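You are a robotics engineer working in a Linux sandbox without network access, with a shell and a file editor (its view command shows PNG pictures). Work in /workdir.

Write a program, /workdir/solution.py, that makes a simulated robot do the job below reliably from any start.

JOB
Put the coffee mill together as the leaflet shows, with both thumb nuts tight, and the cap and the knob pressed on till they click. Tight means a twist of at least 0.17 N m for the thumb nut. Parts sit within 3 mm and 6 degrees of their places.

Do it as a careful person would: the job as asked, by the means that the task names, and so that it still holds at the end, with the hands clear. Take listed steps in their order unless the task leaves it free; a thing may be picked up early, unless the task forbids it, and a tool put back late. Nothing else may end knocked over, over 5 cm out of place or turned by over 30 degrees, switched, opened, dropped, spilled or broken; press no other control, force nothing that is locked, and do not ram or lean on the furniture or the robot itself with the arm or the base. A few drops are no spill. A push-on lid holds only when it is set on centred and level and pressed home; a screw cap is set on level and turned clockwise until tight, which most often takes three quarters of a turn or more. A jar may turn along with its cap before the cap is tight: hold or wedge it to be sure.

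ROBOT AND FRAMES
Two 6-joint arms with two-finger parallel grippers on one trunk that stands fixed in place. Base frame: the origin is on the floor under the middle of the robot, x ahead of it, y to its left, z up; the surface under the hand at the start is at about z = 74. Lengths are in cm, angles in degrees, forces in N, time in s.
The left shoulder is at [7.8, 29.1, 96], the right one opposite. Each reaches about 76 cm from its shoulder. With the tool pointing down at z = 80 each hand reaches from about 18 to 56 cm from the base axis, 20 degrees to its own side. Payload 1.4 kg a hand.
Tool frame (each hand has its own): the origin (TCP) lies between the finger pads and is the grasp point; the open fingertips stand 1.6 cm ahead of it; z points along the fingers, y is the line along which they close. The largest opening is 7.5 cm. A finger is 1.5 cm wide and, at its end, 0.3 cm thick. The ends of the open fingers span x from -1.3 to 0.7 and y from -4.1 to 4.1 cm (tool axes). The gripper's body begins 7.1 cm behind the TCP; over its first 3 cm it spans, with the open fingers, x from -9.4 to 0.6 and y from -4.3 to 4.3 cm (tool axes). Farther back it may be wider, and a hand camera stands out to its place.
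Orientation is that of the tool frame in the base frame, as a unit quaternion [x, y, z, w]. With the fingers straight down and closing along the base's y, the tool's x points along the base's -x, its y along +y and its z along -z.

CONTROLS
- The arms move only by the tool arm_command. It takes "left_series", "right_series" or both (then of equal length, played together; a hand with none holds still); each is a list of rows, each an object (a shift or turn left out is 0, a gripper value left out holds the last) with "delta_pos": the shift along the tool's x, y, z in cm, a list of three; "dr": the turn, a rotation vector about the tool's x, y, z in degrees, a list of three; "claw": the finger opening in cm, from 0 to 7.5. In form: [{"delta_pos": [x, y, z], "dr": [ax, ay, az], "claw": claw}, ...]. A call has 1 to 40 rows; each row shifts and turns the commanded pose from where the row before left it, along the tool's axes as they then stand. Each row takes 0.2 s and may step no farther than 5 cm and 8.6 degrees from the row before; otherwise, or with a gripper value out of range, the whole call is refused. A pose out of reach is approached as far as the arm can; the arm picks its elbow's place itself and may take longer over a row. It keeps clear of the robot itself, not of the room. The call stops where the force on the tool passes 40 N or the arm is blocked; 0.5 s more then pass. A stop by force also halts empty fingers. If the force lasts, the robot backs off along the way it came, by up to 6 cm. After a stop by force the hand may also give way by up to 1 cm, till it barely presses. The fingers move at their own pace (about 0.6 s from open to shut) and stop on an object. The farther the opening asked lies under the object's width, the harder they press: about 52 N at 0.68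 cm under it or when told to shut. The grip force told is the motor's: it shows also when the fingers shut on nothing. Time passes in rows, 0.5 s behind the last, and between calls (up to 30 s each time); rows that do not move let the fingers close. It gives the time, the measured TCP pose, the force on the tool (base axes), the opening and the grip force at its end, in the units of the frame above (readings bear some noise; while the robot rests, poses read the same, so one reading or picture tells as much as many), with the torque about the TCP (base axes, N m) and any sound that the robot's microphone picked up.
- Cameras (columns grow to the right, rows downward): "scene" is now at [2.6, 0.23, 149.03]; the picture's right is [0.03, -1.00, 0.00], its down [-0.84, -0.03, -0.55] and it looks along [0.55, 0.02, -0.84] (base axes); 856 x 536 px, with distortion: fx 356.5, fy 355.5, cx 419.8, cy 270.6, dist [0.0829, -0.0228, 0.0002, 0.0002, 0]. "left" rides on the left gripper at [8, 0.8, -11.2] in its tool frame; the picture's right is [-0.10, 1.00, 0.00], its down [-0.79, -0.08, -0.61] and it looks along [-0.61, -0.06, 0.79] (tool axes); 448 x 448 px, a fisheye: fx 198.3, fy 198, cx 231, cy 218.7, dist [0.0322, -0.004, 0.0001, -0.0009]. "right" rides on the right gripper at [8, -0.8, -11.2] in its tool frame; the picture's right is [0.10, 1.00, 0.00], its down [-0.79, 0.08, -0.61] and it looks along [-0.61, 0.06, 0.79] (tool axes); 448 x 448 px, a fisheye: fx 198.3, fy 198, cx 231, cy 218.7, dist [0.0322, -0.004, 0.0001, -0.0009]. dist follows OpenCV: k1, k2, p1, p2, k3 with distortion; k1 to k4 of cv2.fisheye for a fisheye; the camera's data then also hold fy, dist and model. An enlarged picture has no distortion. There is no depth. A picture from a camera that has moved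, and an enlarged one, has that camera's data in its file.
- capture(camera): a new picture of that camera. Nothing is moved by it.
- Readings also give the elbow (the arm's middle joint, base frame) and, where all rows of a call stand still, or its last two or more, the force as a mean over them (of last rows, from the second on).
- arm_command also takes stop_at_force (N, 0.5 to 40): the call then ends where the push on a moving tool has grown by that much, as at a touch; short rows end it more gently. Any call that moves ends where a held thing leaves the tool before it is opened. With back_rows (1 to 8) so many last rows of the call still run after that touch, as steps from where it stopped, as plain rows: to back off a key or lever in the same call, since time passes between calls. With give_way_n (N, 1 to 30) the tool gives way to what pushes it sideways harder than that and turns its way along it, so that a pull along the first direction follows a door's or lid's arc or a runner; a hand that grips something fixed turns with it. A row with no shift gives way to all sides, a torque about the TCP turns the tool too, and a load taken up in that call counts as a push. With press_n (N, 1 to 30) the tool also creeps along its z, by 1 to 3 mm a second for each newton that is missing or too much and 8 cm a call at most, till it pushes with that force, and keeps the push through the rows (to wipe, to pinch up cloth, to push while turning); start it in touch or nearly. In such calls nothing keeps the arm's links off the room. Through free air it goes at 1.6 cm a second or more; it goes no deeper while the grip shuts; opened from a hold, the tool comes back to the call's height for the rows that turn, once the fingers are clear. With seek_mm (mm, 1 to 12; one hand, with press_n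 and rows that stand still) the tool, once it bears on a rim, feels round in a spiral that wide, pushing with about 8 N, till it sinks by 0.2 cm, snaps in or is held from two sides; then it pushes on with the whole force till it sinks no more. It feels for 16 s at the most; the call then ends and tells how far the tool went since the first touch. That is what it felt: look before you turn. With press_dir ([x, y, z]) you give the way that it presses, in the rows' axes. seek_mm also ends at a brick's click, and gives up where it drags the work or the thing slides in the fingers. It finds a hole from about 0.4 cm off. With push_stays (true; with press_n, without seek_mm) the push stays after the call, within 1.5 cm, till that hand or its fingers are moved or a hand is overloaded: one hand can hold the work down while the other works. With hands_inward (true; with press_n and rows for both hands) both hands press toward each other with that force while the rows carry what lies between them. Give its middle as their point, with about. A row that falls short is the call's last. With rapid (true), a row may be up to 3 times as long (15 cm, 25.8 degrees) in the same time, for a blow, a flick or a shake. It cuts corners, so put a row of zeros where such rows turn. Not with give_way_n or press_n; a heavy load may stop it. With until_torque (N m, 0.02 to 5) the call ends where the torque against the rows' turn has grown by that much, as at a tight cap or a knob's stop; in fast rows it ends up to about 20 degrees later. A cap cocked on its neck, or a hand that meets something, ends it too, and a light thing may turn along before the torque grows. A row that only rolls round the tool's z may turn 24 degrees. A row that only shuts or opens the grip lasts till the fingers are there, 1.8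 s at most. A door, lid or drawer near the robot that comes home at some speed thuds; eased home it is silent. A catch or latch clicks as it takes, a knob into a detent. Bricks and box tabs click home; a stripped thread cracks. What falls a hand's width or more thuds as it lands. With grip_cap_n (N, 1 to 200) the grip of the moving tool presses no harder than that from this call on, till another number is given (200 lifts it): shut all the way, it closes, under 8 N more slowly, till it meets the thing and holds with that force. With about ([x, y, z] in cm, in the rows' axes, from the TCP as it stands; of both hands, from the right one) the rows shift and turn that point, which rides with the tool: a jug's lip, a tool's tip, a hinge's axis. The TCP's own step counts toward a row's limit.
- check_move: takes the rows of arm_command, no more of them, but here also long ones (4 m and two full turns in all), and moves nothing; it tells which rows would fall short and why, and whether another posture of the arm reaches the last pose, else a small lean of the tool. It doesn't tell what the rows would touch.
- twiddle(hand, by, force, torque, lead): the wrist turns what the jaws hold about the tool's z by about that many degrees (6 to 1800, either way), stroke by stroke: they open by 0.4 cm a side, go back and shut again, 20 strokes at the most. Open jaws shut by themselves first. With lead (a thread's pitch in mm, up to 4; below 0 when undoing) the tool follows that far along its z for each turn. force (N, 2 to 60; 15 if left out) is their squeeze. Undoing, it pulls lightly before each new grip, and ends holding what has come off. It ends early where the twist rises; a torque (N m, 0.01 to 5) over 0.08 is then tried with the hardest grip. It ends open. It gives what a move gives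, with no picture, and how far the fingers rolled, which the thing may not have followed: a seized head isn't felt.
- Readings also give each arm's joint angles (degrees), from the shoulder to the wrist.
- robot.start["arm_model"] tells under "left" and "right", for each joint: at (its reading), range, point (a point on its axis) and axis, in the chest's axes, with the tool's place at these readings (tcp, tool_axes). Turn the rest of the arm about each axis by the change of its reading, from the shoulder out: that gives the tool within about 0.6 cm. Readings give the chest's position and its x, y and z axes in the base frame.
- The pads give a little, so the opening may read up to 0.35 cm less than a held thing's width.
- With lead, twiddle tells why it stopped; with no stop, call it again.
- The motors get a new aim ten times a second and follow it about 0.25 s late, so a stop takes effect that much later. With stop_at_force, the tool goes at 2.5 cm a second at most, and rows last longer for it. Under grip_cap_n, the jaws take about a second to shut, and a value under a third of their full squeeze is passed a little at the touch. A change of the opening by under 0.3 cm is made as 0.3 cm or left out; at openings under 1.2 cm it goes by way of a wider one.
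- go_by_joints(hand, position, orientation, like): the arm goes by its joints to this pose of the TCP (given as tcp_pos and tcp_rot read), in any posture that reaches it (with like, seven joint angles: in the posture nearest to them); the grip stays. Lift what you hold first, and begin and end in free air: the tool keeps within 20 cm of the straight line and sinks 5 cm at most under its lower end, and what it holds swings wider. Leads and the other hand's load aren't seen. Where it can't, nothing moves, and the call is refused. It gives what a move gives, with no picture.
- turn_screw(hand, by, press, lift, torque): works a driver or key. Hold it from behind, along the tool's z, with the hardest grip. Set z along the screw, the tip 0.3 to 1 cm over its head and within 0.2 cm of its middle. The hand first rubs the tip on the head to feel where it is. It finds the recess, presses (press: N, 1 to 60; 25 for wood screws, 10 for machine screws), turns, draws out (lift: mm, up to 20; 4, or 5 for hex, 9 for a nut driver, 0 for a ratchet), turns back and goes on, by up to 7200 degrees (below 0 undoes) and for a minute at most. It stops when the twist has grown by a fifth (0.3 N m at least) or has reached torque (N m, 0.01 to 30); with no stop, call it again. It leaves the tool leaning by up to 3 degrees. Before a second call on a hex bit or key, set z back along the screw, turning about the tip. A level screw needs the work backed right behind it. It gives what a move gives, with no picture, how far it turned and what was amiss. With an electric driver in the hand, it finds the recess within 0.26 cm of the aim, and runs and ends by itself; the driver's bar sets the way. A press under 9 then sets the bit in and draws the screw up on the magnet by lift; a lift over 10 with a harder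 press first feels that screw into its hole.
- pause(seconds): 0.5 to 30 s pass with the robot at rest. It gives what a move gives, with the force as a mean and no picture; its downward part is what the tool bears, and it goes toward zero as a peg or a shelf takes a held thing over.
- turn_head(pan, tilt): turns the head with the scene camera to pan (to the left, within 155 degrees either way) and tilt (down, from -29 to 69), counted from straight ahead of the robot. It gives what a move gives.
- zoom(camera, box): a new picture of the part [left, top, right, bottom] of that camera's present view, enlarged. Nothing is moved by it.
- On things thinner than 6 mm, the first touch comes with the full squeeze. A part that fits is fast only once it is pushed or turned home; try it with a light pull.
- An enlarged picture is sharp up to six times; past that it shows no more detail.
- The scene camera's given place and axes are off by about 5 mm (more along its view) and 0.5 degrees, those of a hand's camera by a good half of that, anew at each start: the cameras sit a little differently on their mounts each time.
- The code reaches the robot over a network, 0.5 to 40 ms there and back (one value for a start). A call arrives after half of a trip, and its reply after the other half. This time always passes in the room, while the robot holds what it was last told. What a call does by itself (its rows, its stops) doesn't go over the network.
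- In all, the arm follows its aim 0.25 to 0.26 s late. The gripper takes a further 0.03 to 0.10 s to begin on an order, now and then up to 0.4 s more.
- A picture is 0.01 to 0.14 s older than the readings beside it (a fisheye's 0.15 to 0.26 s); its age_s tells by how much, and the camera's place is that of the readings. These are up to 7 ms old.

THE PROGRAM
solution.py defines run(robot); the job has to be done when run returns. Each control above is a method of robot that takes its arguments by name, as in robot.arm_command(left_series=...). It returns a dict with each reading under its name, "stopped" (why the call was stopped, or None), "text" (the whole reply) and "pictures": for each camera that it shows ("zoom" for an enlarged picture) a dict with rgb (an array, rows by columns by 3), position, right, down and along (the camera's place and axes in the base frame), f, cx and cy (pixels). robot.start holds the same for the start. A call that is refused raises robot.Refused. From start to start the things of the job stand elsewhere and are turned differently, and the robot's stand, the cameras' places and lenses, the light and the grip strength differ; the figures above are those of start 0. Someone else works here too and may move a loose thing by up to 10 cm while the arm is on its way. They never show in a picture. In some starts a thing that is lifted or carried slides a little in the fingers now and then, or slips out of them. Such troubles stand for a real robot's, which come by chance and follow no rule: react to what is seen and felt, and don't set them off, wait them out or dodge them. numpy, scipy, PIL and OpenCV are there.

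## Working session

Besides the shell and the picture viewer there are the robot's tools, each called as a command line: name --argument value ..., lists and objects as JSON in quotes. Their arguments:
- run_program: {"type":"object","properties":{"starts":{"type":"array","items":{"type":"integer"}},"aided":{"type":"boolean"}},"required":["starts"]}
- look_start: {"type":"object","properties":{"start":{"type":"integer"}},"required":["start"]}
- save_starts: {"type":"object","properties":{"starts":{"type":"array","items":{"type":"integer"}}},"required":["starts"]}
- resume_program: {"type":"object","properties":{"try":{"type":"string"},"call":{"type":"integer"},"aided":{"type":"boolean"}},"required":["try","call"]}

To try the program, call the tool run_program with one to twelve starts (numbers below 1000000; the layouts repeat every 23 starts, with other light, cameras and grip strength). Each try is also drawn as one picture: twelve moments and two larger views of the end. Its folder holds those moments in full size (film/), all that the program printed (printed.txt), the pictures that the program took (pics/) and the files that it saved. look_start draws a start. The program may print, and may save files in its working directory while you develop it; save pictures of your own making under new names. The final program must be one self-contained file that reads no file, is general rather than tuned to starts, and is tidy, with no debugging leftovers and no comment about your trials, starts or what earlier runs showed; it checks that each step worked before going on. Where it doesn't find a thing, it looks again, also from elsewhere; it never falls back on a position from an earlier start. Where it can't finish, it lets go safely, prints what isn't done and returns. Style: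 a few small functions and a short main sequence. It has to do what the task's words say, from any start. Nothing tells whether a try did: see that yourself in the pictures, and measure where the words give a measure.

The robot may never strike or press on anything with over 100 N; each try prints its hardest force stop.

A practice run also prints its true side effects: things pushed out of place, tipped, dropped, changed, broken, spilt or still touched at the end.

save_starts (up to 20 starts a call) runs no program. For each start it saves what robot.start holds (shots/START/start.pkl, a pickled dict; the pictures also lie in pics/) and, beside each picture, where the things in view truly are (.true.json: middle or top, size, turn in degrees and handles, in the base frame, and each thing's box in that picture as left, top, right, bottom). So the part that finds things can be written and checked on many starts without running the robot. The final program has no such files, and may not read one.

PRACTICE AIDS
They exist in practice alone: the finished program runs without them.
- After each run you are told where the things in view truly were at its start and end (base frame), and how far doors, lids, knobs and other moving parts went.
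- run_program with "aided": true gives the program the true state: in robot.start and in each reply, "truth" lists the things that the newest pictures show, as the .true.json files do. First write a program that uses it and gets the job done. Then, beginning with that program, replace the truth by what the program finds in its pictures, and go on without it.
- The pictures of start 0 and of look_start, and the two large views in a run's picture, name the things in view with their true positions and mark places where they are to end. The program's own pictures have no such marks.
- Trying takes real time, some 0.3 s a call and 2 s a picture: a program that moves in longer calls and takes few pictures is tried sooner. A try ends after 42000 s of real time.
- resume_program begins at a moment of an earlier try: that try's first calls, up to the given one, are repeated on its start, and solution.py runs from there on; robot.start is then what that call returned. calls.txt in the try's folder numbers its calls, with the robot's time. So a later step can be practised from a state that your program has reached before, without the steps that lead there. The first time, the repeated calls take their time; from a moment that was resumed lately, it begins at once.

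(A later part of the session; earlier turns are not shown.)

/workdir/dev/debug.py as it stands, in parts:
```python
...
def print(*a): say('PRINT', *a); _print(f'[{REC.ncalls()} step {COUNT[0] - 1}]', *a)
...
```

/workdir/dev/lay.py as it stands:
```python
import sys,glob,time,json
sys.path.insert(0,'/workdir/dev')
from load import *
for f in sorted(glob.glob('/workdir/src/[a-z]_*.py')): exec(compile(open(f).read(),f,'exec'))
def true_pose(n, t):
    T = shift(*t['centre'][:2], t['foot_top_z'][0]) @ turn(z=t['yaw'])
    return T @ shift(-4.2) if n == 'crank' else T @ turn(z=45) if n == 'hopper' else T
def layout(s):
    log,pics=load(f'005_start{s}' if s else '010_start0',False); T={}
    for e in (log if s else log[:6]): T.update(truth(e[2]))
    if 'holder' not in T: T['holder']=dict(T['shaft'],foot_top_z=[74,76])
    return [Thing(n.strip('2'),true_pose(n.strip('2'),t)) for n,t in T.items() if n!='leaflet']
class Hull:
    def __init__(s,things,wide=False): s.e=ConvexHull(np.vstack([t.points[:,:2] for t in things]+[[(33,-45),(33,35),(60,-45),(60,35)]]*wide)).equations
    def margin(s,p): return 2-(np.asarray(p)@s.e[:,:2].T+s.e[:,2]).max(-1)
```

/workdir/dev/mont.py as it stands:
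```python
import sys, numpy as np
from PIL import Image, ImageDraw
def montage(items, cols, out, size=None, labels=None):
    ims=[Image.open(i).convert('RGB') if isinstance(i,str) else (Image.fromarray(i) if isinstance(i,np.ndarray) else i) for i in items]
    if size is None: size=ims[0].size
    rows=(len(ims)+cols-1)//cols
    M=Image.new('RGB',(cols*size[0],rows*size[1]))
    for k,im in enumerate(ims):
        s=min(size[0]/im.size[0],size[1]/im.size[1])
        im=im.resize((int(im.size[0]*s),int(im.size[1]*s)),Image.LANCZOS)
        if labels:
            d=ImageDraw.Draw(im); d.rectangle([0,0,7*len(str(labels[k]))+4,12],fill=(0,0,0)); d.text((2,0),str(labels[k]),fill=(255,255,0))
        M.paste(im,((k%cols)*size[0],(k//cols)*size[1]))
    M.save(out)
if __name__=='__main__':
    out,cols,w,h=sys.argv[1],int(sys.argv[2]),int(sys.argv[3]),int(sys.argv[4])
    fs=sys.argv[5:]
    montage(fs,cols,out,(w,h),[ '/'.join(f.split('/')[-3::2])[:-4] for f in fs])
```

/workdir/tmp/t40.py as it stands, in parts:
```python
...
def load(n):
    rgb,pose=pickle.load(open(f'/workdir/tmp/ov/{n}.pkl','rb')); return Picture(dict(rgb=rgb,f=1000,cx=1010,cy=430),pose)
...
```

```bash
cd /workdir; cat src/f_plan.py
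```

```text
# ---------------------------------------------------------------- how each part is gripped, and where it goes

ROUND = range(0, 360, 15)
LEANS = (-20, -10, 0, 10, 20, 28, 35, 41, 46, 50, 56)
ALONG_SPOKES = (-30, -15, 0, 15, 30, 150, 165, 180, 195, 210)
FLAT = (64, 72, 80, 88)  # leans for a part that has fallen on its side


@dataclass
class Grip:
    pose: np.ndarray  # of the tool, in the part's frame
    width: float
    dislike: float
    lying_only: bool = False  # it serves to turn a fallen part round on the table


def grip_pose(point, heading, lean):
    """The tool with the lowest edge of its fingertips level with a point, and their faces about it."""
    slant = np.sin(np.radians(lean))
    return shift(*point) @ turn(z=heading) @ hand_pose([0.8 * slant - 0.15, 0, 0.6 * abs(slant)], 0, lean)


def grips(point, width, headings=ROUND, dislike=0, leans=LEANS):
    return [Grip(grip_pose(point, heading, lean), width, dislike + abs(lean - 20) / 3) for heading in headings for lean in leans]


GRIPS = {
    "case": [grip for side in ROUND[::6] for grip in grips(carry(turn(z=side), (4.3, 0, DECK - 1.3)), 4.6, (side - 90, side + 90))],
    "shaft": grips((0, 0, 9.2), 0.89, leans=LEANS + FLAT),
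    "ring": grips((0, 0, 1.8), 4.03, leans=LEANS + FLAT),
    "hopper": [grip for lean in LEANS for height in [np.interp(lean, (0, 10, 28, 50), (3.15, 2.8, 2.8, 3.15))]
               for grip in grips((0, 0, height), 1.9, ALONG_SPOKES, 6 * (height - 2.8), [lean])]
    + [grip for end in (0, 180) for angle in (-40, -20, 20, 40)
       for grip in grips(carry(turn(z=end + angle), (3.44, 0, 3.4)), 0.31, [end + angle - 90 * np.sign(angle)], 25)],
    "nut": grips((0, 0, 0.45), 2.35, leans=LEANS + FLAT),
    "lid": grips((0, 0, 0.95), 2.4),
    "spacer": grips((0, 0, 0.12), 1.8, leans=LEANS + FLAT),
    "crank": grips((0, 0, 0.15), 1.78, (0, 180)) + grips((8.21, 0, 1.1), 0.58, ROUND, 25, LEANS + FLAT),
    "cap": grips((0, 0, 0.2), 1.57, leans=LEANS + FLAT),
    "knob": grips((0, 0, 1.7), 2.9, leans=LEANS + FLAT),
    "drawer": grips((0, -4.1, 1.1), 6.29, [90], -3, LEANS[-5:]) + grips((0, 1.5, 1.6), 5.49, (90, 270), 10)
    + grips((0, 5.9, 2), 0.33, (0, 180), 25, LEANS[:-4])
    + [grip for wall in (-2.58, 2.58) for grip in grips((wall, 1, 2), 0.33, (90, 270), 30, LEANS[:-1])],
}


def lying_grips(kind, along, height, width, length=None):
    """Grips across a fallen part, so far from its middle and with the fingertips at a height; and grips on its two ends."""
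    return [Grip(inv(at_rest(kind, fall)) @ grip_pose((along, 0, height), heading, lean), size, 20 + abs(lean - 10) / 3, True)
            for fall in FALLS[kind] for heading, size in zip(ROUND[::6], [width, length if tilt(fall) < 135 else None] * 2)
            if size for lean in (-30, *LEANS)]


for _kind, *_sizes in [("shaft", -4.9, 0.6, 1.6), ("shaft", -0.6, 0.1, 0.89), ("shaft", 3.6, 0.1, 0.89),
                       ("ring", 0, 1.2, 4.03, 2.8), ("nut", 0.1, 0.35, 2.35, 1.39), ("spacer", 0, 0.15, 1.8, 1.02),
                       ("crank", 0, 0.3, 0.67), ("cap", -0.2, 0.12, 1.57, 1.77), ("knob", 0.65, 0.7, 2.9)]:
    GRIPS[_kind] += lying_grips(_kind, *_sizes)


@dataclass
class Seat:
    base: str  # the part that it goes on
    places: list  # in the base's frame
    turns: range  # in which it looks the same
    way: float  # how far it slides to get there
    drop: float = 0  # how far it sinks when it is let go
    step: float = 0  # how much higher it comes in, to be set down on a ledge before it slides
    twist: float = 0  # how far it is turned to and fro when it does not go on
    axes: np.ndarray = field(default_factory=shift)  # in which it slides down z

    def before(self, distance):
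        return shift(*self.axes[:3, 2] * distance) @ shift(z=self.step * (distance > self.way))


PIN = 8.21
SHUT = -2.13
SEATS = {
    "shaft": Seat("case", [shift(z=5.4)], ROUND[::6], 4.3),
    "ring": Seat("case", [shift(z=8.15)], ROUND, 10.65, drop=0.25),
    "hopper": Seat("case", [shift(z=DECK) @ turn(z=45)], ROUND[::12], 9.1, twist=4),
    "nut": Seat("case", [shift(5, 5, 10.7), shift(-5, -5, 10.7)], ROUND, 0.8),
    "lid": Seat("case", [shift(z=13.92)], ROUND, 4.9),
    "spacer": Seat("case", [shift(z=15.62)], ROUND, 3.2),
    "crank": Seat("shaft", [shift(z=11.23)], ROUND[:1], 2.2, twist=70),
    "cap": Seat("case", [shift(z=18)], ROUND, 0.8),
    "knob": Seat("crank", [shift(PIN, 0, 1.08)], ROUND, 1),
    "drawer": Seat("case", [shift(0, SHUT - 3, 1.13)], ROUND[:1], 7.05, step=0.7, twist=6, axes=turn(x=90)),
}

# ---------------------------------------------------------------- choosing poses that suit the arms

BODY = np.c_[corners(GRIPPER), np.ones(len(GRIPPER) * 8)].T
FLANKS = np.vstack([np.linspace((x0, side * y0, z0, 1), (x1, side * y1, z1, 1), 6) for side in (1, -1)
                    for x0, y0, z0, x1, y1, z1 in [(-0.6, 3, 1.6, -9, 5.5, -8), (0.7, 3, 1.6, 0.7, 5.5, -8), (2, 3, -10, 9, 2, -10)]]).T
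STAND_FRONT, STAND_TOP, ARM_FOOT = 16.7, 85.9, 6
ACROSS = 78  # the swing at which an arm would meet the other one
ENOUGH = 6


def berth(side, poses):
    """How far (cm) a hand stays from the table, the robot's stand and its own arm's foot."""
    body, flanks = poses[..., :3, :] @ BODY, poses[..., :3:2, :] @ FLANKS
    x, y, z = np.moveaxis(body, -2, 0)
    foot = np.maximum(np.hypot(x - SHOULDER[side][0], y - SHOULDER[side][1]), z - SHOULDER[side][2]) - ARM_FOOT
    stand = [np.maximum(part[..., 0, :] - STAND_FRONT, part[..., -1, :] - STAND_TOP) for part in (body, flanks)]
    return np.min([gaps.min(-1) for gaps in (z - TABLE, foot, *stand)], 0)


def comfort(side, poses):
    """What an arm has to spare at tool poses: degrees at its joints, or fifths of a cm of its berth."""
    q = joints(side, poses)
    spare = np.minimum((q - LOWEST) * [1, 1, 0.5, 1, 1, 1], HIGHEST - q).min(-1)
    spare = np.array(np.minimum(spare, ACROSS + np.sign(SHOULDER[side][1]) * q[..., 0]))
    spare[spare > 0] = np.minimum(spare[spare > 0], 5 * berth(side, poses[spare > 0]))
    return spare


def comforts(side, ways, kind):
    """The least comfort along each of a part's ways (rows) in each of its grips (columns)."""
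    def along(parts):
        tools = parts @ poses
        barred = np.where(parts[..., 2, 2] > 0.7, lying_only, np.abs(tools[..., 2, 1]) > 0.15)
        return (comfort(side, tools) - 999 * barred).min(0)

    poses, lying_only = np.array([grip.pose for grip in GRIPS[kind]]), np.array([grip.lying_only for grip in GRIPS[kind]])
    return np.array([along(way[:, None]) for way in np.array(ways)])


def room(side, q, hand, points):
    """How far an arm, with these blocks for its hand, stays from the points."""
    frames = joint_frames(side, q)
    return min(clearance(blocks, frames[k], points) for blocks, k in ((GRIPPER + hand, 6), (WRIST_SHAPE, 3), (FOREARM_SHAPE, 2)))


def free(side, poses, width, points):
    """Whether an arm keeps clear of the points at these tool poses; its fingertips may come close from above."""
    tips, roots = fingers(width)[::2], fingers(width)[1::2]
    return all(room(side, joints(side, pose), roots, points) > 0.5 and clearance(tips, shift(z=0.7) @ pose, points) > 0.3
               for pose in poses)


def best_way(ways, width, points, least=ENOUGH):
    """The arm and the number of the most comfortable way (a row of tool poses) that is free; or None."""
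    choices = [(spare, side, k) for side in SHOULDER for k, spare in enumerate(comfort(side, ways).min(1)) if spare > least]
    return next(((side, k) for _, side, k in sorted(choices, reverse=True) if free(side, ways[k], width, points)), None)


def opening(grip):
    return min(grip.width + 1.5, 7.5)


def hover(thing, grip):
    """How far the tool has to rise from a grip for its fingertips to be above the thing."""
    return thing.points[:, 2].max() - carry(thing.pose @ grip.pose, [(0.6, 0, 1.6), (-0.6, 0, 1.6)])[:, 2].min() + 0.5


def plan_carry(thing, ways, points, least=ENOUGH):
    """The arm, the grip and the number of the way that suit best to pick a thing up and put it in; or None."""
    choices, blocked = [], set()
    for side in SHOULDER:
        picks, puts = comforts(side, [[thing.pose]], thing.kind), comforts(side, ways, thing.kind)
        values = np.minimum(picks, puts).clip(0, 25) + (picks + puts) / 20 - [grip.dislike for grip in GRIPS[thing.kind]]
        choices += [(values[k, n], side, n, k) for k, n in np.argwhere(np.minimum(picks, puts) > least)]
    for _, side, n, k in sorted(choices, reverse=True):
        grip = GRIPS[thing.kind][n]
        lifts = [shift(z=z) for z in (0, hover(thing, grip) + 2.5, *[9, 15] * (least >= ENOUGH))] @ thing.pose @ grip.pose
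        if (side, n) in blocked or comfort(side, lifts[:2]).min() < least or not free(side, lifts, opening(grip) + 0.6, points):
            blocked.add((side, n))
        elif free(side, np.array(ways[k]) @ grip.pose, grip.width + 0.8, points):
            return side, grip, k


def pickable(thing, others):
    return plan_carry(thing, [[thing.pose]], points_of(others, thing), 1) is not None


def ways_to_lay(thing):
    """How a part may be set down: as it rests now, or tipped so far that it drops onto its next face towards upright."""
    rest = rest_of(thing)
    if not lying(thing) or thing.kind == "shaft":
        return [rest]
    return [rest, at_rest(thing.kind, turn(*rotvec(rest) * (1 - 72 / tilt(rest))))]


def free_spots(thing, others, table):
    """Poses in which a thing could be set down on the table among the others, and the room (cm) around each."""
    lays = np.array(ways_to_lay(thing))
    spots = np.array([standing(x, y, angle) for x in range(26, 62, 3) for y in range(-57, 58, 3)
                      if table.margin([x, y]) > 2 for angle in ROUND[::2]])
    covered = np.unique(np.vstack([carry(lay, SURFACE[thing.kind])[:, :2] for lay in lays]).round(), axis=0)
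    covered = (spots[:, :2, :2] @ covered.T + spots[:, :2, 3:]).swapaxes(1, 2)
    gaps = KDTree(points_of(others)[:, :2]).query(covered, distance_upper_bound=6)[0]
    gaps = np.minimum(gaps, table.margin(covered) - 4 * lying(thing)).min(1).clip(0, 6)
    return (spots[gaps > 2, None] @ lays).reshape(-1, 4, 4), gaps[gaps > 2].repeat(len(lays))


def plan_stopover(thing, ways, others, mill, barred, table):
    """The arm, the grip and a spot in no other part's way, from which a part gets onto a mill in one move or two; or None."""
    def ease_of(spots, ends):
        both = np.array([np.minimum(comforts(side, spots[:, None], thing.kind), comforts(side, ends, thing.kind).max(0))
                         for side in SHOULDER])
        return np.where(both > 0, both.clip(0, 20) - [grip.dislike for grip in GRIPS[thing.kind]], -999).max((0, 2))

    spots, gaps = free_spots(thing, [*others, mill, *barred], table)
    values = 3 * gaps - 0.2 * norm(spots[:, :3, 3] - place(thing.pose), axis=1) + ease_of(spots, [[thing.pose]])
    later = [mill] + [other for other in others if other.kind != "case"]
    waiting = [other for other in later if other.kind in SEATS and pickable(other, later)]
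    for _ in range(2):
        totals = values + ease_of(spots, ways)
        order = np.argsort(-totals)[:min(700, np.sum(totals > -500))]
        for spot in spots[order[::len(order) // 100 + 1]]:
            moved = Thing(thing.kind, spot)
            if plan_carry(moved, ways, points_of(later)) and all(pickable(other, [moved, *later]) for other in waiting):
                plan = plan_carry(thing, [[spot]], points_of(others)) or plan_carry(thing, [[spot]], points_of(others), 1)
                if plan:
                    return *plan[:2], spot
        onward = free_spots(thing, [mill], table)[0]
        ways = onward[np.argsort(-ease_of(onward, ways))[:200:5], None]


def plan_draw(thing, others, table):
    """The arm and the tool poses that draw a part to where a grip gets at it: from behind if it has fallen, else by its top."""
    for aside in sorted(range(-180, 180, 20), key=abs):
        lane = standing(*thing.middle[:2], outward(nearer(thing.middle), thing.middle) + aside)
        own, stops = carry(inv(lane), thing.points), np.array([lane @ shift(-back) for back in range(9)])
        if lying(thing):
            tip = own[np.abs(own[:, 1]) < 1, 0].max() + 0.8, 0, 0.4
            tools = [hand_pose(tip, heading, lean) @ turn(z=roll) for heading in ROUND[::3] for lean in (10, 25, 40) for roll in (0, 90, -90)]
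        else:
            tip = 1.9 if thing.kind == "ring" else 0.6, 0, own[norm(own[:, :2], axis=1) < 2, 2].max() + 0.3
            tools = [hand_pose(tip, 0, lean) @ turn(z=roll) for lean in (50, 55, 60, 65) for roll in (90, -90)]
        track = [Thing(thing.kind, stop @ inv(lane) @ thing.pose) for stop in stops[1:]]
        swept_over = points_of(track)[:, :2]
        if table.margin(swept_over).min() > 1 + 3 * lying(thing) and KDTree(points_of(others)[:, :2]).query(swept_over)[0].min() > 0.45:
            ways = np.array([stops @ tool for tool in tools if not lying(thing) or clearance(fingers(0.3), tool, own) > 0])
            choice = len(ways) and pickable(track[-2], others) and best_way(ways, 0.3, points_of(others), 1)
            if choice:
                return choice[0], ways[choice[1]]
    raise Trouble(f"no arm can pick up the {thing.kind}")


# ---------------------------------------------------------------- ways through free air


def raised(side, q, hand, level):
    """A posture like this one, with the hand's blocks above a level if the arm reaches that high."""
    pose = tool_pose(side, q)
    rise = level - carry(pose, corners(GRIPPER + hand))[:, 2].min()
    return q.clip(LOWEST, HIGHEST) if rise <= 0 else joints(side, shift(z=rise) @ pose).clip(LOWEST + 4, HIGHEST - 4)


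def through(side, postures, pace):
    """A smooth row of postures, so many cm apart, that passes close by the given ones."""
    tips = np.array([place(tool_pose(side, q)) for q in postures])
    ways = np.r_[0, np.cumsum(np.maximum(np.abs(np.diff(postures, axis=0)).max(1) / 2, norm(np.diff(tips, axis=0), axis=1)))]
    stops = np.linspace(0, ways[-1], int(ways[-1] / pace) + 2)
    path = np.pad(np.transpose([np.interp(stops, ways, angles) for angles in np.transpose(postures)]), ((1, 3), (0, 0)), "edge")
    return ndimage.convolve1d(path, [0.3, 0.4, 0.3], 0)


def cheapest_path(end, sizes, toll):
    """The cells of a grid, from its origin to an end, with the least sum of toll times way (A*); or None."""
    queue, done = [(0, 0, [(0, 0, 0)])], set()
    while queue:
        _, cost, path = heapq.heappop(queue)
        if path[-1] == end:
            return path
        if path[-1] not in done:
            done.add(path[-1])
            for step in itertools.product((0, 1), (-1, 0, 1), (-1, 0, 1)):
                cell = tuple(map(sum, zip(path[-1], step)))
                if cell not in done and cell[0] <= end[0] and toll(*cell) < np.inf:
                    total = cost + toll(*cell) * norm(sizes * step)
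                    heapq.heappush(queue, (total + 3 * norm(sizes * cell - sizes * end), total, [*path, cell]))


def route(side, start, goal, hand, points, load, table):
    """Postures from one to another that keep clear by rising or drawing aside. A load goes upright, low and over bare table."""
    def posture(k, aside, rise):
        q, up = np.linspace(start, goal, count + 1)[k], np.linspace(first[2], last[2] - [0, 0, 0, 2 * rises], count + 1)[k]
        pose = tool_pose(side, q)
        righting = bool(load) * np.degrees(np.cross(pose[:3, :3] @ up[:3], [0, 0, 1]))
        way = carry(turn(z=across if load else q[0]), (-3.5 * aside, 0, up[3] + 2 * rise - pose[2, 3]))
        return joints(side, nudged(pose, np.r_[way, righting]))

    @functools.cache
    def toll(k, aside, rise):
        if not (-3 <= aside <= 6 and TABLE < first[2, 3] + 2 * rise < max(first[2, 3], last[2, 3], TABLE + 32) + 4):
            return np.inf
        wanted = posture(k, aside, rise)
        q = wanted.clip(LOWEST + 2, HIGHEST - 2)
        height, free_room = spare(q)
        dislike = height / 3 + norm(q - wanted) + 2 * max(4 - bare(q), 0) if load else max(9 - height, 0) / 2
        return 1 + 7 * (3 - free_room)**2 + dislike if free_room > least else np.inf

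    def bare(q):
        below = carry(tool_pose(side, q), carried)[:, :2]
        return min(covered.query(below, distance_upper_bound=4)[0].min(), table.margin(below.mean(0)) - 2)

    def spare(q):
        pose = tool_pose(side, q)
        height = carry(pose, outermost)[:, 2].min() - TABLE
        return height, min(room(side, q, hand, points), berth(side, pose), height)

    first, last, outermost = tool_pose(side, start), tool_pose(side, goal), corners(hand)
    covered, carried = KDTree(points[:, :2]), load and load.points[::10]
    across = bearing(gap(first, last)) + np.copysign(90, start[0] - goal[0])
    count, rises = len(through(side, np.linspace(start, goal, 8), 3.5)) - 5, round((last[2, 3] - first[2, 3]) / 2)
    least = min(spare(start)[1], spare(goal)[1], 1.4) - 0.2
    path = cheapest_path((count, 0, rises), np.array([3.5, 3.5, 2]), toll)
    if not path:
        raise Trouble(f"the {side} arm finds no free way")
    between = [posture(*cell).clip(LOWEST + 2, HIGHEST - 2) for cell in path[1:-1]]
    return through(side, [start, *between, goal], 1.5 if load else 3.2)


def viewpoint(side, target, aside, lean, reach):
    """A tool pose high over the table, within a reach of the shoulder, from which the hand's camera sees a point."""
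    away, heading = norm(target[:2] - SHOULDER[side][:2]), outward(side, target)
    swing = np.clip(heading - aside * 0.15, -100, 100)
    tips = carry(standing(*SHOULDER[side][:2], swing),
                 [(out, 0, target[2] - TABLE + 9) for out in np.arange(max(min(reach, away - 6), 30), 15, -2)])
    poses = np.array([hand_pose(tip, heading + aside, lean + more) for more in (0, 10, 20, 30) for tip in tips])
    return poses[np.argmax(comfort(side, poses) > ENOUGH + 4)]


# ---------------------------------------------------------------- choosing where to build the mill


def seated(kind):
    """A part as it is to sit on the case."""
    if kind == "case":
        return Thing(kind, np.eye(4))
    return Thing(kind, seated(SEATS[kind].base).pose @ SEATS[kind].places[0])


def mill_before(kind, site):
    """The mill as it will stand at a site when a part's turn has come."""
    return Thing("case", site, [seated(earlier) for earlier in list(SEATS)[:list(SEATS).index(kind)]])


def open_places(mill, kind):
    """The places for a kind of part that are still empty."""
    taken = [place(part.pose) for part in mill.parts if part.kind == kind]
    return sorted(SEATS[kind].places, key=lambda spot: sum(norm(place(spot) - at) for at in taken))[len(taken):]


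def ways_in(kind, base, places):
    """For each of the places on a base, and each turn: a part's pose when it is home, and before it slides there."""
    seat = SEATS[kind]
    return np.array([[base @ seat.before(distance) @ spot @ turn(z=angle) for distance in (0, seat.way + 1.5)]
                     for spot in places for angle in seat.turns])


def clear_of(poses, width, *kinds):
    """Which of these tool poses, in the case's frame, keep the hand clear of some of the mill's parts."""
    hand, points = fingers(width) + GRIPPER, np.vstack([seated(kind).points for kind in kinds])
    points = points[points[:, 2] > DECK + 1]
    return np.reshape([clearance(hand, pose, points) > 0.6 for pose in poses.reshape(-1, 4, 4)], poses.shape[:-2])


STROKES = np.array([[grip_pose((0, 0, 0.4), -heading, lean) for heading in range(0, 360, 10)] for lean in (20, 10, 30, 0, 40)])
STROKE_FREE = clear_of(shift(5, 5, 10) @ STROKES, 3.3, "shaft", "hopper")
PINCHES = np.array([[hand_pose((PIN, 0, 2), heading, 90) @ turn(z=roll) @ shift(0.4, 0, 1.3 - back) for back in (0, 4.5)]
                    for roll in (90, -90) for heading in range(40, 321, 10)])
PINCHES = PINCHES[clear_of(seated("crank").pose @ PINCHES, 7, "case", "hopper", "lid", "shaft", "cap").all(1)]
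PUSHES = np.array([[hand_pose((0, SHUT - 6.06 - out, 3.2), heading, lean) @ shift(0.55) for out in (0, 4.5)]
                   for heading in (90, 75, 105, 60, 120) for lean in (42, 38)])
PRESSES = np.array([[[turn(z=heading) @ hand_pose((-0.25, 0, 1.772 + height), 0, lean) @ shift(-0.626) for height in (-0.1, 0.4, 2)]
                     for heading in ROUND] for lean in (10, 20, 26, 32, 41)])
DRAWER_LANE = box((-3.5, 3.5), (-21, -6), (0, 6))


def stroke_lengths(side, nut):
    """For a nut whose -x -y side is the shaft's: the degrees that a stroke can turn from each of its starts."""
    usable = (comfort(side, nut @ shift(z=2) @ STROKES) > ENOUGH) & STROKE_FREE
    return 10 * (usable[:, (np.arange(36)[:, None] + np.arange(19)) % 36].cumprod(-1).sum(-1) - 1)


def workable(site, points, least):
    """Whether every step can be done on a mill that stands there, among these points that stay."""
    def held(kind):
        ways = ways_in(kind, site @ seated(SEATS[kind].base).pose, SEATS[kind].places)[:2]
        usual = np.array([grip.pose for grip in GRIPS[kind] if grip.dislike < 8])
        return (ways[:, None] @ usual[:, None]).reshape(-1, 2, 4, 4), GRIPS[kind][0].width + 1

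    return clearance(DRAWER_LANE, site, points) > 1 and all(
        best_way(*work, points, least)
        for work in [(site @ PUSHES, 1), (site @ seated("crank").pose @ PINCHES, 7), *map(held, ("drawer", "crank", "hopper", "knob"))])


def swept(case, spot, thing):
    """How far a thing stays from the case while that slides to a spot and turns there."""
    points = thing.points[::7]
    points = points[points[:, 2] < TABLE + DECK + 2]
    stops = np.linspace(0, 1, 10)[:, None, None] * carry(inv(case.pose), [*spot, TABLE])
    sliding = np.abs(carry(inv(case.pose), points) - stops[1:])[..., :2].max(-1).min() - 6.8
    return min(sliding, norm(points[:, :2] - spot, axis=1).min() - 9.6)


def behind(case):
    """The far end of the strip of table that the case hides from the head."""
    return place(case.pose)[:2] * (1 + 14 / norm(place(case.pose)[:2]))


def choose_site(case, loose, fixed, table, hiding):
    """The workable pose of the case that costs the least time for sliding it, clearing its way and turning the nuts.
    If it may be hiding a part, it is to leave that strip in sight."""
    stuck = [thing for thing in loose if thing.kind == "shaft" or not pickable(thing, [case, *loose, *fixed])]
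    sites, costs = [standing(*place(case.pose)[:2], yaw(case.pose))], [0]
    for spot in itertools.product(range(32, 58, 2), range(-44, 24, 2)):
        if table.margin(spot) > 8.5 and all(swept(case, spot, thing) > 1.5 for thing in fixed + stuck):
            extra = sum(swept(case, spot, thing) < 1.5 or norm(SHOULDER[nearer(place(thing.pose))][:2] - spot) > 56 for thing in loose)
            for angle in range(0, 360, 10):
                if max(comfort(side, standing(*spot, angle) @ PUSHES).min(1).max() for side in SHOULDER) > ENOUGH:
                    sites.append(standing(*spot, angle))
                    costs.append(40 + 40 * extra + norm(gap(case.pose, sites[-1]) * [4, 4, 0, 0, 0, 0.6], 1))
    costs = np.array(costs) + 150 * hiding * (22 - norm(np.array(sites)[:, :2, 3] - behind(case), axis=1)).clip(0)
    for half in 0, 180:
        nuts = np.array(sites) @ turn(z=half) @ SEATS["nut"].places[0]
        costs += 15000 / np.clip([max(stroke_lengths(side, nut).max() for side in SHOULDER) - 30 for nut in nuts], 1, None)
    shaft = next(thing for thing in loose if thing.kind == "shaft")
    for least, k in itertools.product((ENOUGH + 6, ENOUGH + 2), np.argsort(costs)):
        if costs[k] < 3000 and workable(sites[k], points_of(fixed), least):
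            if plan_carry(shaft, ways_in("shaft", sites[k], SEATS["shaft"].places), Thing("case", sites[k]).points):
                return sites[k]
    raise Trouble("there is no place on the table where the arms can build the mill")


def nearer(point):
    return "left" if point[1] > 0 else "right"


def slide_way(start, site):
    slid = nudged(start, gap(start, site) * [1, 1, 0, 0, 0, 0])
    return np.array([start, *line(start, slid, 1), *line(slid, site, 2)])


def plan_slide(case, site, points):
    """The arm and the grip that slide and turn the case farthest towards the site, and the poses that it passes."""
    way, tall, choices = slide_way(case.pose, site), around(points[points[:, 2] > TABLE + 5], 1), []
    for side in SHOULDER:
        for grip, spare in zip(GRIPS["case"], np.minimum.accumulate(comforts(side, way[:, None], "case")).T):
            if spare[1] > 2:
                count = np.sum(spare >= min(spare[1], ENOUGH))
                choices.append((3 * count + min(spare[count - 1], 20) - grip.dislike, side, grip, way[:count]))
    for _, side, grip, poses in sorted(choices, key=lambda choice: -choice[0]):
        above = np.array([shift(z=5.5) @ poses[0], shift(z=4.5) @ poses[-1]]) @ grip.pose
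        if comfort(side, above).min() > 0 and free(side, poses[::2] @ grip.pose, grip.width, tall):
            return side, grip, poses
    raise Trouble("no arm can move the case")
```

```bash
cd /workdir; cat dev/calls.py; python - <<'E'
import pickle
L=pickle.load(open('runs/065_start614/log.pkl','rb'))
print(type(L),len(L))
print(L[0] if not isinstance(L,dict) else list(L)[:5])
E
sed -n 728,745p runs/065_start614/calls.txt | cut -c1-300; ls runs/065_start614/film
```

```text
"""calls.py run a b [names]: readings by call from log.pkl"""
import sys; sys.path.insert(0,'/workdir/dev')
from lay import *
run,a,b=sys.argv[1],int(sys.argv[2]),int(sys.argv[3]); names=sys.argv[4:]
n=0
for name,kw,r in pickle.load(open(f'/workdir/runs/{run}/log.pkl','rb')):
    if name not in('note','start'): n+=1
    if name=='zoom': last=truth(r)
    if not a<=n<=b: continue
    if name=='arm_command':
        s='left' if 'left_series' in kw else 'right'
        extra=[l[:110] for l in r['text'].split('\n') if any(k in l for k in('heard','left the tool','out of reach'))]
        print(n,s[0],len(kw[s+'_series']),np.round(r[s+'_tcp_pos'],1).tolist(),np.round(r[s+'_contact_force']).astype(int).tolist(),r[s+'_grip_width'],r['stopped'] or '',*extra)
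    if name=='note' and kw['what']=='see':
        print(n,kw['who'],kw['thing'][0],round(kw['share'],2),place(kw['fit']).round(1).tolist(),round(yaw(kw['fit'])),gap(kw['thing'][1],kw['fit']).round(1).tolist(),*[(k,last[k]['centre'],last[k]['yaw'],last[k]['tilt']) for k in names if k in last])
    if name=='note' and kw['what']=='overview': print(n,'SURVEY',*[(t[0],place(t[1]).round(1).tolist(),round(yaw(t[1]) if tilt(t[1])<45 else bearing(t[1][:,2])),round(tilt(t[1]))) for t in kw['things'] if t[0] in names])
<class 'list'> 1024
('start', {}, {'stopped': None, 'text': 't: 0.0\nleft_tcp_pos: [30.42, 13.38, 100.51]\nleft_tcp_rot: [0.001, 1.0, 0.006, -0.003]\nleft_contact_force: [-0.9, 0.7, -0.1]\nleft_wrist_torque: [0.05, -0.04, 0.0]\nleft_grip_width: 7.5\nleft_grip_force: 0.0\nleft_joint angles: [30.2, 14.2, 0.0, 82.9, 83.6, 90.4, 30.2]\nleft_elbow: [13.3, 25.71, 121.6]\nright_tcp_pos: [30.35, -12.99, 100.38]\nright_tcp_rot: [-0.004, 1.0, -0.003, -0.009]\nright_contact_force: [-0.3, -0.9, -0.7]\nright_wrist_torque: [0.03, -0.01, -0.01]\nright_grip_width: 7.5\nright_grip_force: 0.1\nright_joint angles: [30.6, 14.9, 0.0, 82.4, 83.7, 89.8, 30.2]\nright_elbow: [13.61, -25.5, 121.51]\nchest position: [0.01, -0.01, 96.0]\nchest axes: [[1.0, -0.0004, 0.0], [0.0004, 1.0, 0.0], [0.0, 0.0, 1.0]]\nhead pan, tilt: [-8.0, 59.3]', 't': 0.0, 'left_tcp_pos': [30.42, 13.38, 100.51], 'left_tcp_rot': [0.001, 1.0, 0.006, -0.003], 'left_contact_force': [-0.9, 0.7, -0.1], 'left_wrist_torque': [0.05, -0.04, 0.0], 'left_grip_width': 7.5, 'left_grip_force': 0.0, 'left_joint angles': [30.2, 14.2, 0.0, 82.9, 83.6, 90.4, 30.2], 'left_elbow': [13.3, 25.71, 121.6], 'right_tcp_pos': [30.35, -12.99, 100.38], 'right_tcp_rot': [-0.004, 1.0, -0.003, -0.009], 'right_contact_force': [-0.3, -0.9, -0.7], 'right_wrist_torque':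 [0.03, -0.01, -0.01], 'right_grip_width': 7.5, 'right_grip_force': 0.1, 'right_joint angles': [30.6, 14.9, 0.0, 82.4, 83.7, 89.8, 30.2], 'right_elbow': [13.61, -25.5, 121.51], 'chest position': [0.01, -0.01, 96.0], 'chest axes': [[1.0, -0.0004, 0.0], [0.0004, 1.0, 0.0], [0.0, 0.0, 1.0]], 'head pan, tilt': [-8.0, 59.3], 'truth': [{'name': 'coffee mill case', 'centre': [59.0, -6.8, 79.7], 'size': [13.6, 13.6, 11.5], 'yaw': 49.0, 'tilt': 0, 'foot_top_z': [74.0, 85.5]}, {'name': 'burr shaft', 'centre': [56.7, -25.0, 81.7], 'size': [2.6, 2.6, 13.4], 'yaw': -66.0, 'tilt': 0, 'foot_top_z': [75.0, 88.4]}, {'name': 'ring burr', 'centre': [37.7, -40.0, 75.4], 'size': [4.1, 4.1, 2.8], 'yaw': -133.0, 'tilt': 0, 'foot_top_z': [74.0, 76.8]}, {'name': 'bean hopper', 'centre': [60.4, 16.6, 76.3], 'size': [13.1, 13.1, 4.6], 'yaw': -101.0, 'tilt': 0, 'foot_top_z': [74.0, 78.6]}, {'name': 'hopper lid', 'centre': [57.2, 31.3, 74.8], 'size': [7.2, 6.8, 1.7], 'yaw': 2.0, 'tilt': 0, 'foot_top_z': [74.0, 75.7]}, {'name': 'steel spacer', 'centre': [46.1, -49.4, 74.5], 'size': [1.8, 1.8, 1.0], 'yaw': 49.0, 'tilt': 0, 'foot_top_z': [74.0, 75.0]}, {'name': 'mill crank', 'centre': [51.4, -33.0, 75.0], 'size': [10.2, 2.2, 2.1], 'yaw': -174.0, 'tilt': 0, 'foot_top_z': [74.0, 76.1]}, {'name': 'grounds drawer', 'centre': [43.8, 17.2, 76.2], 'size': [6.4, 12.2, 4.4], 'yaw': -118.0, 'tilt': 0, 'foot_top_z': [74.0, 78.4]}, {'name': 'thumb nut', 'centre': [41.4, 34.3, 74.7], 'size': [2.4, 2.4, 1.4], 'yaw': 102.0, 'tilt': 0, 'foot_top_z': [74.0, 75.4]}, {'name': 'thumb nut', 'centre': [32.4, 38.4, 74.7], 'size': [2.4, 2.4, 1.4], 'yaw': -73.0, 'tilt': 0, 'foot_top_z': [74.0, 75.4]}, {'name': 'shaft cap', 'centre': [37.6, -12.7, 74.9], 'size': [1.6, 1.6, 1.8], 'yaw': -9.0, 'tilt': 0, 'foot_top_z': [74.0, 75.8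]}, {'name': 'crank knob', 'centre': [42.4, -3.9, 75.7], 'size': [2.9, 2.9, 3.4], 'yaw': 49.0, 'tilt': 0, 'foot_top_z': [74.0, 77.4]}, {'name': 'shaft holder', 'centre': [56.7, -25.0, 75.0], 'size': [6.0, 6.0, 2.0], 'yaw': -66.0, 'tilt': 0, 'foot_top_z': [74.0, 76.0]}], 'arm_model': {'left': {'at': [30.18, 14.23, 0.0, 82.91, 83.58, 90.45, 30.15], 'range': [[-148.0, 173.0], [-88.0, 118.0], [0.0, 0.0], [2.0, 175.0], [-88.0, 88.0], [2.0, 178.0], [-118.0, 118.0]], 'point': [[6.0, 30.0, -4.09], [7.73, 28.99, 0.0], [7.73, 28.99, 0.0], [13.34, 25.73, 25.59], [35.0, 13.13, 28.5], [38.33, 11.19, 21.05], [34.89, 13.23, 17.57]], 'axis': [[0.0, 0.0, -1.0], [0.5028, 0.8644, 0.0], [0.0, 0.0, 0.0], [0.5028, 0.8644, 0.0], [0.5028, 0.8644, 0.0], [0.8644, -0.5027, -0.0126], [0.007, -0.013, 0.9999]], 'slides': [False, False, False, False, False, False, False], 'tcp': [30.4, 13.4, 4.5], 'tool_axes': [[-1.0, 0.0006, 0.007], [0.0006, 0.9999, 0.013], [-0.007, 0.013, -0.9999]]}, 'right': {'at': [30.57, 14.94, 0.0, 82.41, 83.7, 89.77, 30.18], 'range': [[-148.0, 173.0], [-88.0, 118.0], [0.0, 0.0], [2.0, 175.0], [-88.0, 88.0], [2.0, 178.0], [-118.0, 118.0]], 'point': [[6.0, -30.0, -4.09], [7.72, -28.98, 0.0], [7.72, -28.98, 0.0], [13.58, -25.52, 25.51], [35.17, -12.77, 28.32], [38.45, -10.83, 20.85], [34.99, -12.86, 17.39]], 'axis': [[0.0, 0.0, 1.0], [-0.5086, 0.861, 0.0], [0.0, 0.0, 0.0], [-0.5086, 0.861, 0.0], [-0.5086, 0.861, 0.0], [-0.8609, -0.5085, 0.0184], [-0.0179, -0.0058, -0.9998]], 'slides': [False, False, False, False, False, False, False], 'tcp': [30.35, -12.97, 4.38], 'tool_axes': [[-0.9998, -0.0066, 0.0179], [-0.0067, 1.0, -0.0057], [-0.0179, -0.0058, -0.9998]]}}, 'pictures': {'scene': {'position': array([  2.26,  -0.96, 148.72]), 'right': array([-0.1397, -0.9902,  0.    ]), 'down':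 array([-0.8517,  0.1202, -0.51  ]), 'along': array([ 0.505 , -0.0712, -0.8602]), 'f': 325.2, 'cx': 419.8, 'cy': 270.6, 'fy': 324.4, 'dist': array([ 0.0829, -0.0228,  0.0002,  0.0002,  0.    ]), 'model': 'radial', 'age_s': 0.045}, 'right': {'position': array([ 22.62, -13.67, 111.63]), 'right': array([-0.1046,  0.9945, -0.006 ]), 'down': array([0.7974, 0.0874, 0.5971]), 'along': array([ 0.5943,  0.0577, -0.8022]), 'f': 198.3, 'cx': 231.0, 'cy': 218.7, 'fy': 198.0, 'dist': array([ 0.0322, -0.004 ,  0.0001, -0.0009]), 'model': 'fisheye', 'age_s': 0.227}, 'left': {'position': array([ 22.57,  13.96, 111.66]), 'right': array([0.0978, 0.9952, 0.0099]), 'down': array([ 0.7914, -0.0838,  0.6057]), 'along': array([ 0.6035, -0.0513, -0.7957]), 'f': 198.3, 'cx': 231.0, 'cy': 218.7, 'fy': 198.0, 'dist': array([ 0.0322, -0.004 ,  0.0001, -0.0009]), 'model': 'fisheye', 'age_s': 0.198}}})
728 1806.9 s arm_command
729 1813.6 s arm_command
730 1814.6 s turn_head
731 1814.7 s capture
732 1814.7 s zoom
733 1814.8 s zoom
734 1814.8 s zoom
735 1814.9 s zoom
736 1814.9 s zoom
737 1815.0 s zoom
738 1836.1 s arm_command
739 1838.8 s arm_command
740 1838.8 s zoom
741 1839.1 s zoom
742 1848.5 s arm_command
743 1849.6 s arm_command
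744 1850.6 s turn_head
745 1850.7 s capture
00_0s.png
01_71s.png
02_161s.png
03_331s.png
04_523s.png
05_803s.png
06_1057s.png
07_1338s.png
08_1528s.png
09_1790s.png
10_1933s.png
11_2161s.png
```

```bash
cd /workdir; python - <<'E'
import pickle
L=pickle.load(open('runs/065_start614/log.pkl','rb'))
n=0;last=None
for name,kw,r in L:
    if name not in('note','start'): n+=1
    if isinstance(r,dict) and 'truth' in r:
        for t in r['truth']:
            if t['name']=='crank knob':
                k=(t['centre'],t['yaw'],t['tilt'])
                if k!=last: print(n,name,round(r.get('t',0),1),k); last=k
                elif 728<n<745: print(n,name,'same')
    if name=='arm_command' and 737<n<741: print(r['text'][:900]); 
E
python dev/mont.py tmp/m.jpg 1 1600 660 runs/065_start614/s0737.jpg runs/065_start614/s0752.jpg
```

```text
0 start 0.0 ([42.4, -3.9, 75.7], 49.0, 0)
50 arm_command 135.4 ([42.4, -4.0, 75.7], 49.0, 0)
51 arm_command 137.6 ([42.1, -4.0, 80.0], 49.0, 1)
53 arm_command 144.7 ([37.9, -20.8, 79.1], -40.0, 1)
55 arm_command 148.1 ([38.0, -21.0, 77.1], -41.0, 1)
56 arm_command 151.1 ([38.0, -21.0, 75.7], -41.0, 1)
57 arm_command 152.4 ([38.0, -21.0, 75.7], -41.0, 0)
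729 arm_command same
730 turn_head same
731 capture same
732 zoom same
733 zoom same
734 zoom same
735 zoom same
736 zoom same
737 zoom same
738 arm_command same
t: 1836.1
left_tcp_pos: [45.86, -4.2, 91.37]
left_tcp_rot: [0.356, 0.885, -0.119, 0.277]
left_contact_force: [-5.0, 4.5, -1.9]
left_wrist_torque: [-0.05, -0.11, 0.04]
left_grip_width: 4.34
left_grip_force: 0.0
left_joint angles: [39.9, 35.8, 0.0, 76.8, 32.5, 87.1, -2.9]
left_elbow: [19.39, 18.8, 117.4]
right_tcp_pos: [11.32, -48.94, 100.35]
right_tcp_rot: [0.598, 0.759, -0.162, 0.198]
right_contact_force: [0.1, 0.4, -0.2]
right_wrist_torque: [-0.01, 0.0, -0.04]
right_grip_width: 2.42
right_grip_force: 0.0
right_joint angles: [-73.0, -34.5, 0.0, 125.3, 59.7, 92.3, 2.9]
right_elbow: [2.19, -17.61, 117.8]
left joints allow a turn about the tool's z of: [110.0, -120.0]
chest position: [0.01, -0.01, 96.0]
chest axes: [[1.0, 0.0, 0.0], [0.0, 1.0, 0.0], [0.0, 0.0, 1.0]]
head pan, tilt: [0.0, 58.1]
739 arm_command 1838.8 ([43.4, -22.9, 75.7], -153.0, 180)
t: 1838.8
left_tcp_pos: [38.66, -19.27, 82.05]
left_tcp_rot: [0.48, 0.819, -0.163, 0.269]
left_contact_force: [-0.1, -0.6, 1.0]
left_mean force: [1.1, -1.5, 0.64]
left_wrist_torque: [0.04, -0.02, 0.03]
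left_grip_width: 4.34
left_grip_force: 0.1
left_joint angles: [55.8, 56.3, 0.0, 62.8, 24.3, 86.5, -3.9]
left_elbow: [19.51, 10.19, 110.6]
right_tcp_pos: [11.32, -48.96, 100.36]
right_tcp_rot: [0.598, 0.759, -0.162, 0.198]
right_contact_force: [0.8, -0.2, 0.5]
right_mean force: [0.48, 0.11, 0.47]
right_wrist_torque: [0.0, 0.02, -0.03]
right_grip_width: 2.42
right_grip_force: 0.2
right_joint angles: [-73.1, -34.5, 0.0, 125.3, 59.6, 92.2, 2.8]
right_elbow: [2.19, -17.61, 117.8]
left joints allow a turn about the tool's z of: [110.0, -120.0]
chest position: [0.01, -0.01, 96.0]
chest axes: [[1.0, 0.0, 0.0], [0.0, 1.0, 0.0], [0.0, 0.0, 1.0]]
head pan, tilt: [0.0, 58.1]
740 zoom same
741 zoom same
742 arm_command same
743 arm_command same
744 turn_head same
811 arm_command 2033.1 ([43.1, -22.6, 81.0], -153.0, 180)
815 arm_command 2035.8 ([43.5, -22.4, 79.5], -153.0, 180)
816 zoom 0 ([43.4, -22.4, 79.5], -153.0, 180)
819 arm_command 2040.0 ([43.4, -22.5, 77.0], -153.0, 180)
820 arm_command 2042.3 ([43.2, -22.9, 77.0], -153.0, 180)
821 arm_command 2045.3 ([43.5, -23.0, 75.7], -153.0, 180)
859 arm_command 2137.3 ([43.5, -22.9, 75.7], -153.0, 180)
860 arm_command 2139.5 ([43.2, -22.8, 80.8], -153.0, 180)
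864 arm_command 2142.1 ([43.3, -22.6, 79.3], -153.0, 180)
868 arm_command 2146.2 ([43.3, -22.5, 77.1], -153.0, 180)
869 arm_command 2148.6 ([43.6, -22.9, 76.9], -153.0, 180)
870 arm_command 2151.5 ([43.7, -22.9, 75.7], -153.0, 180)
```

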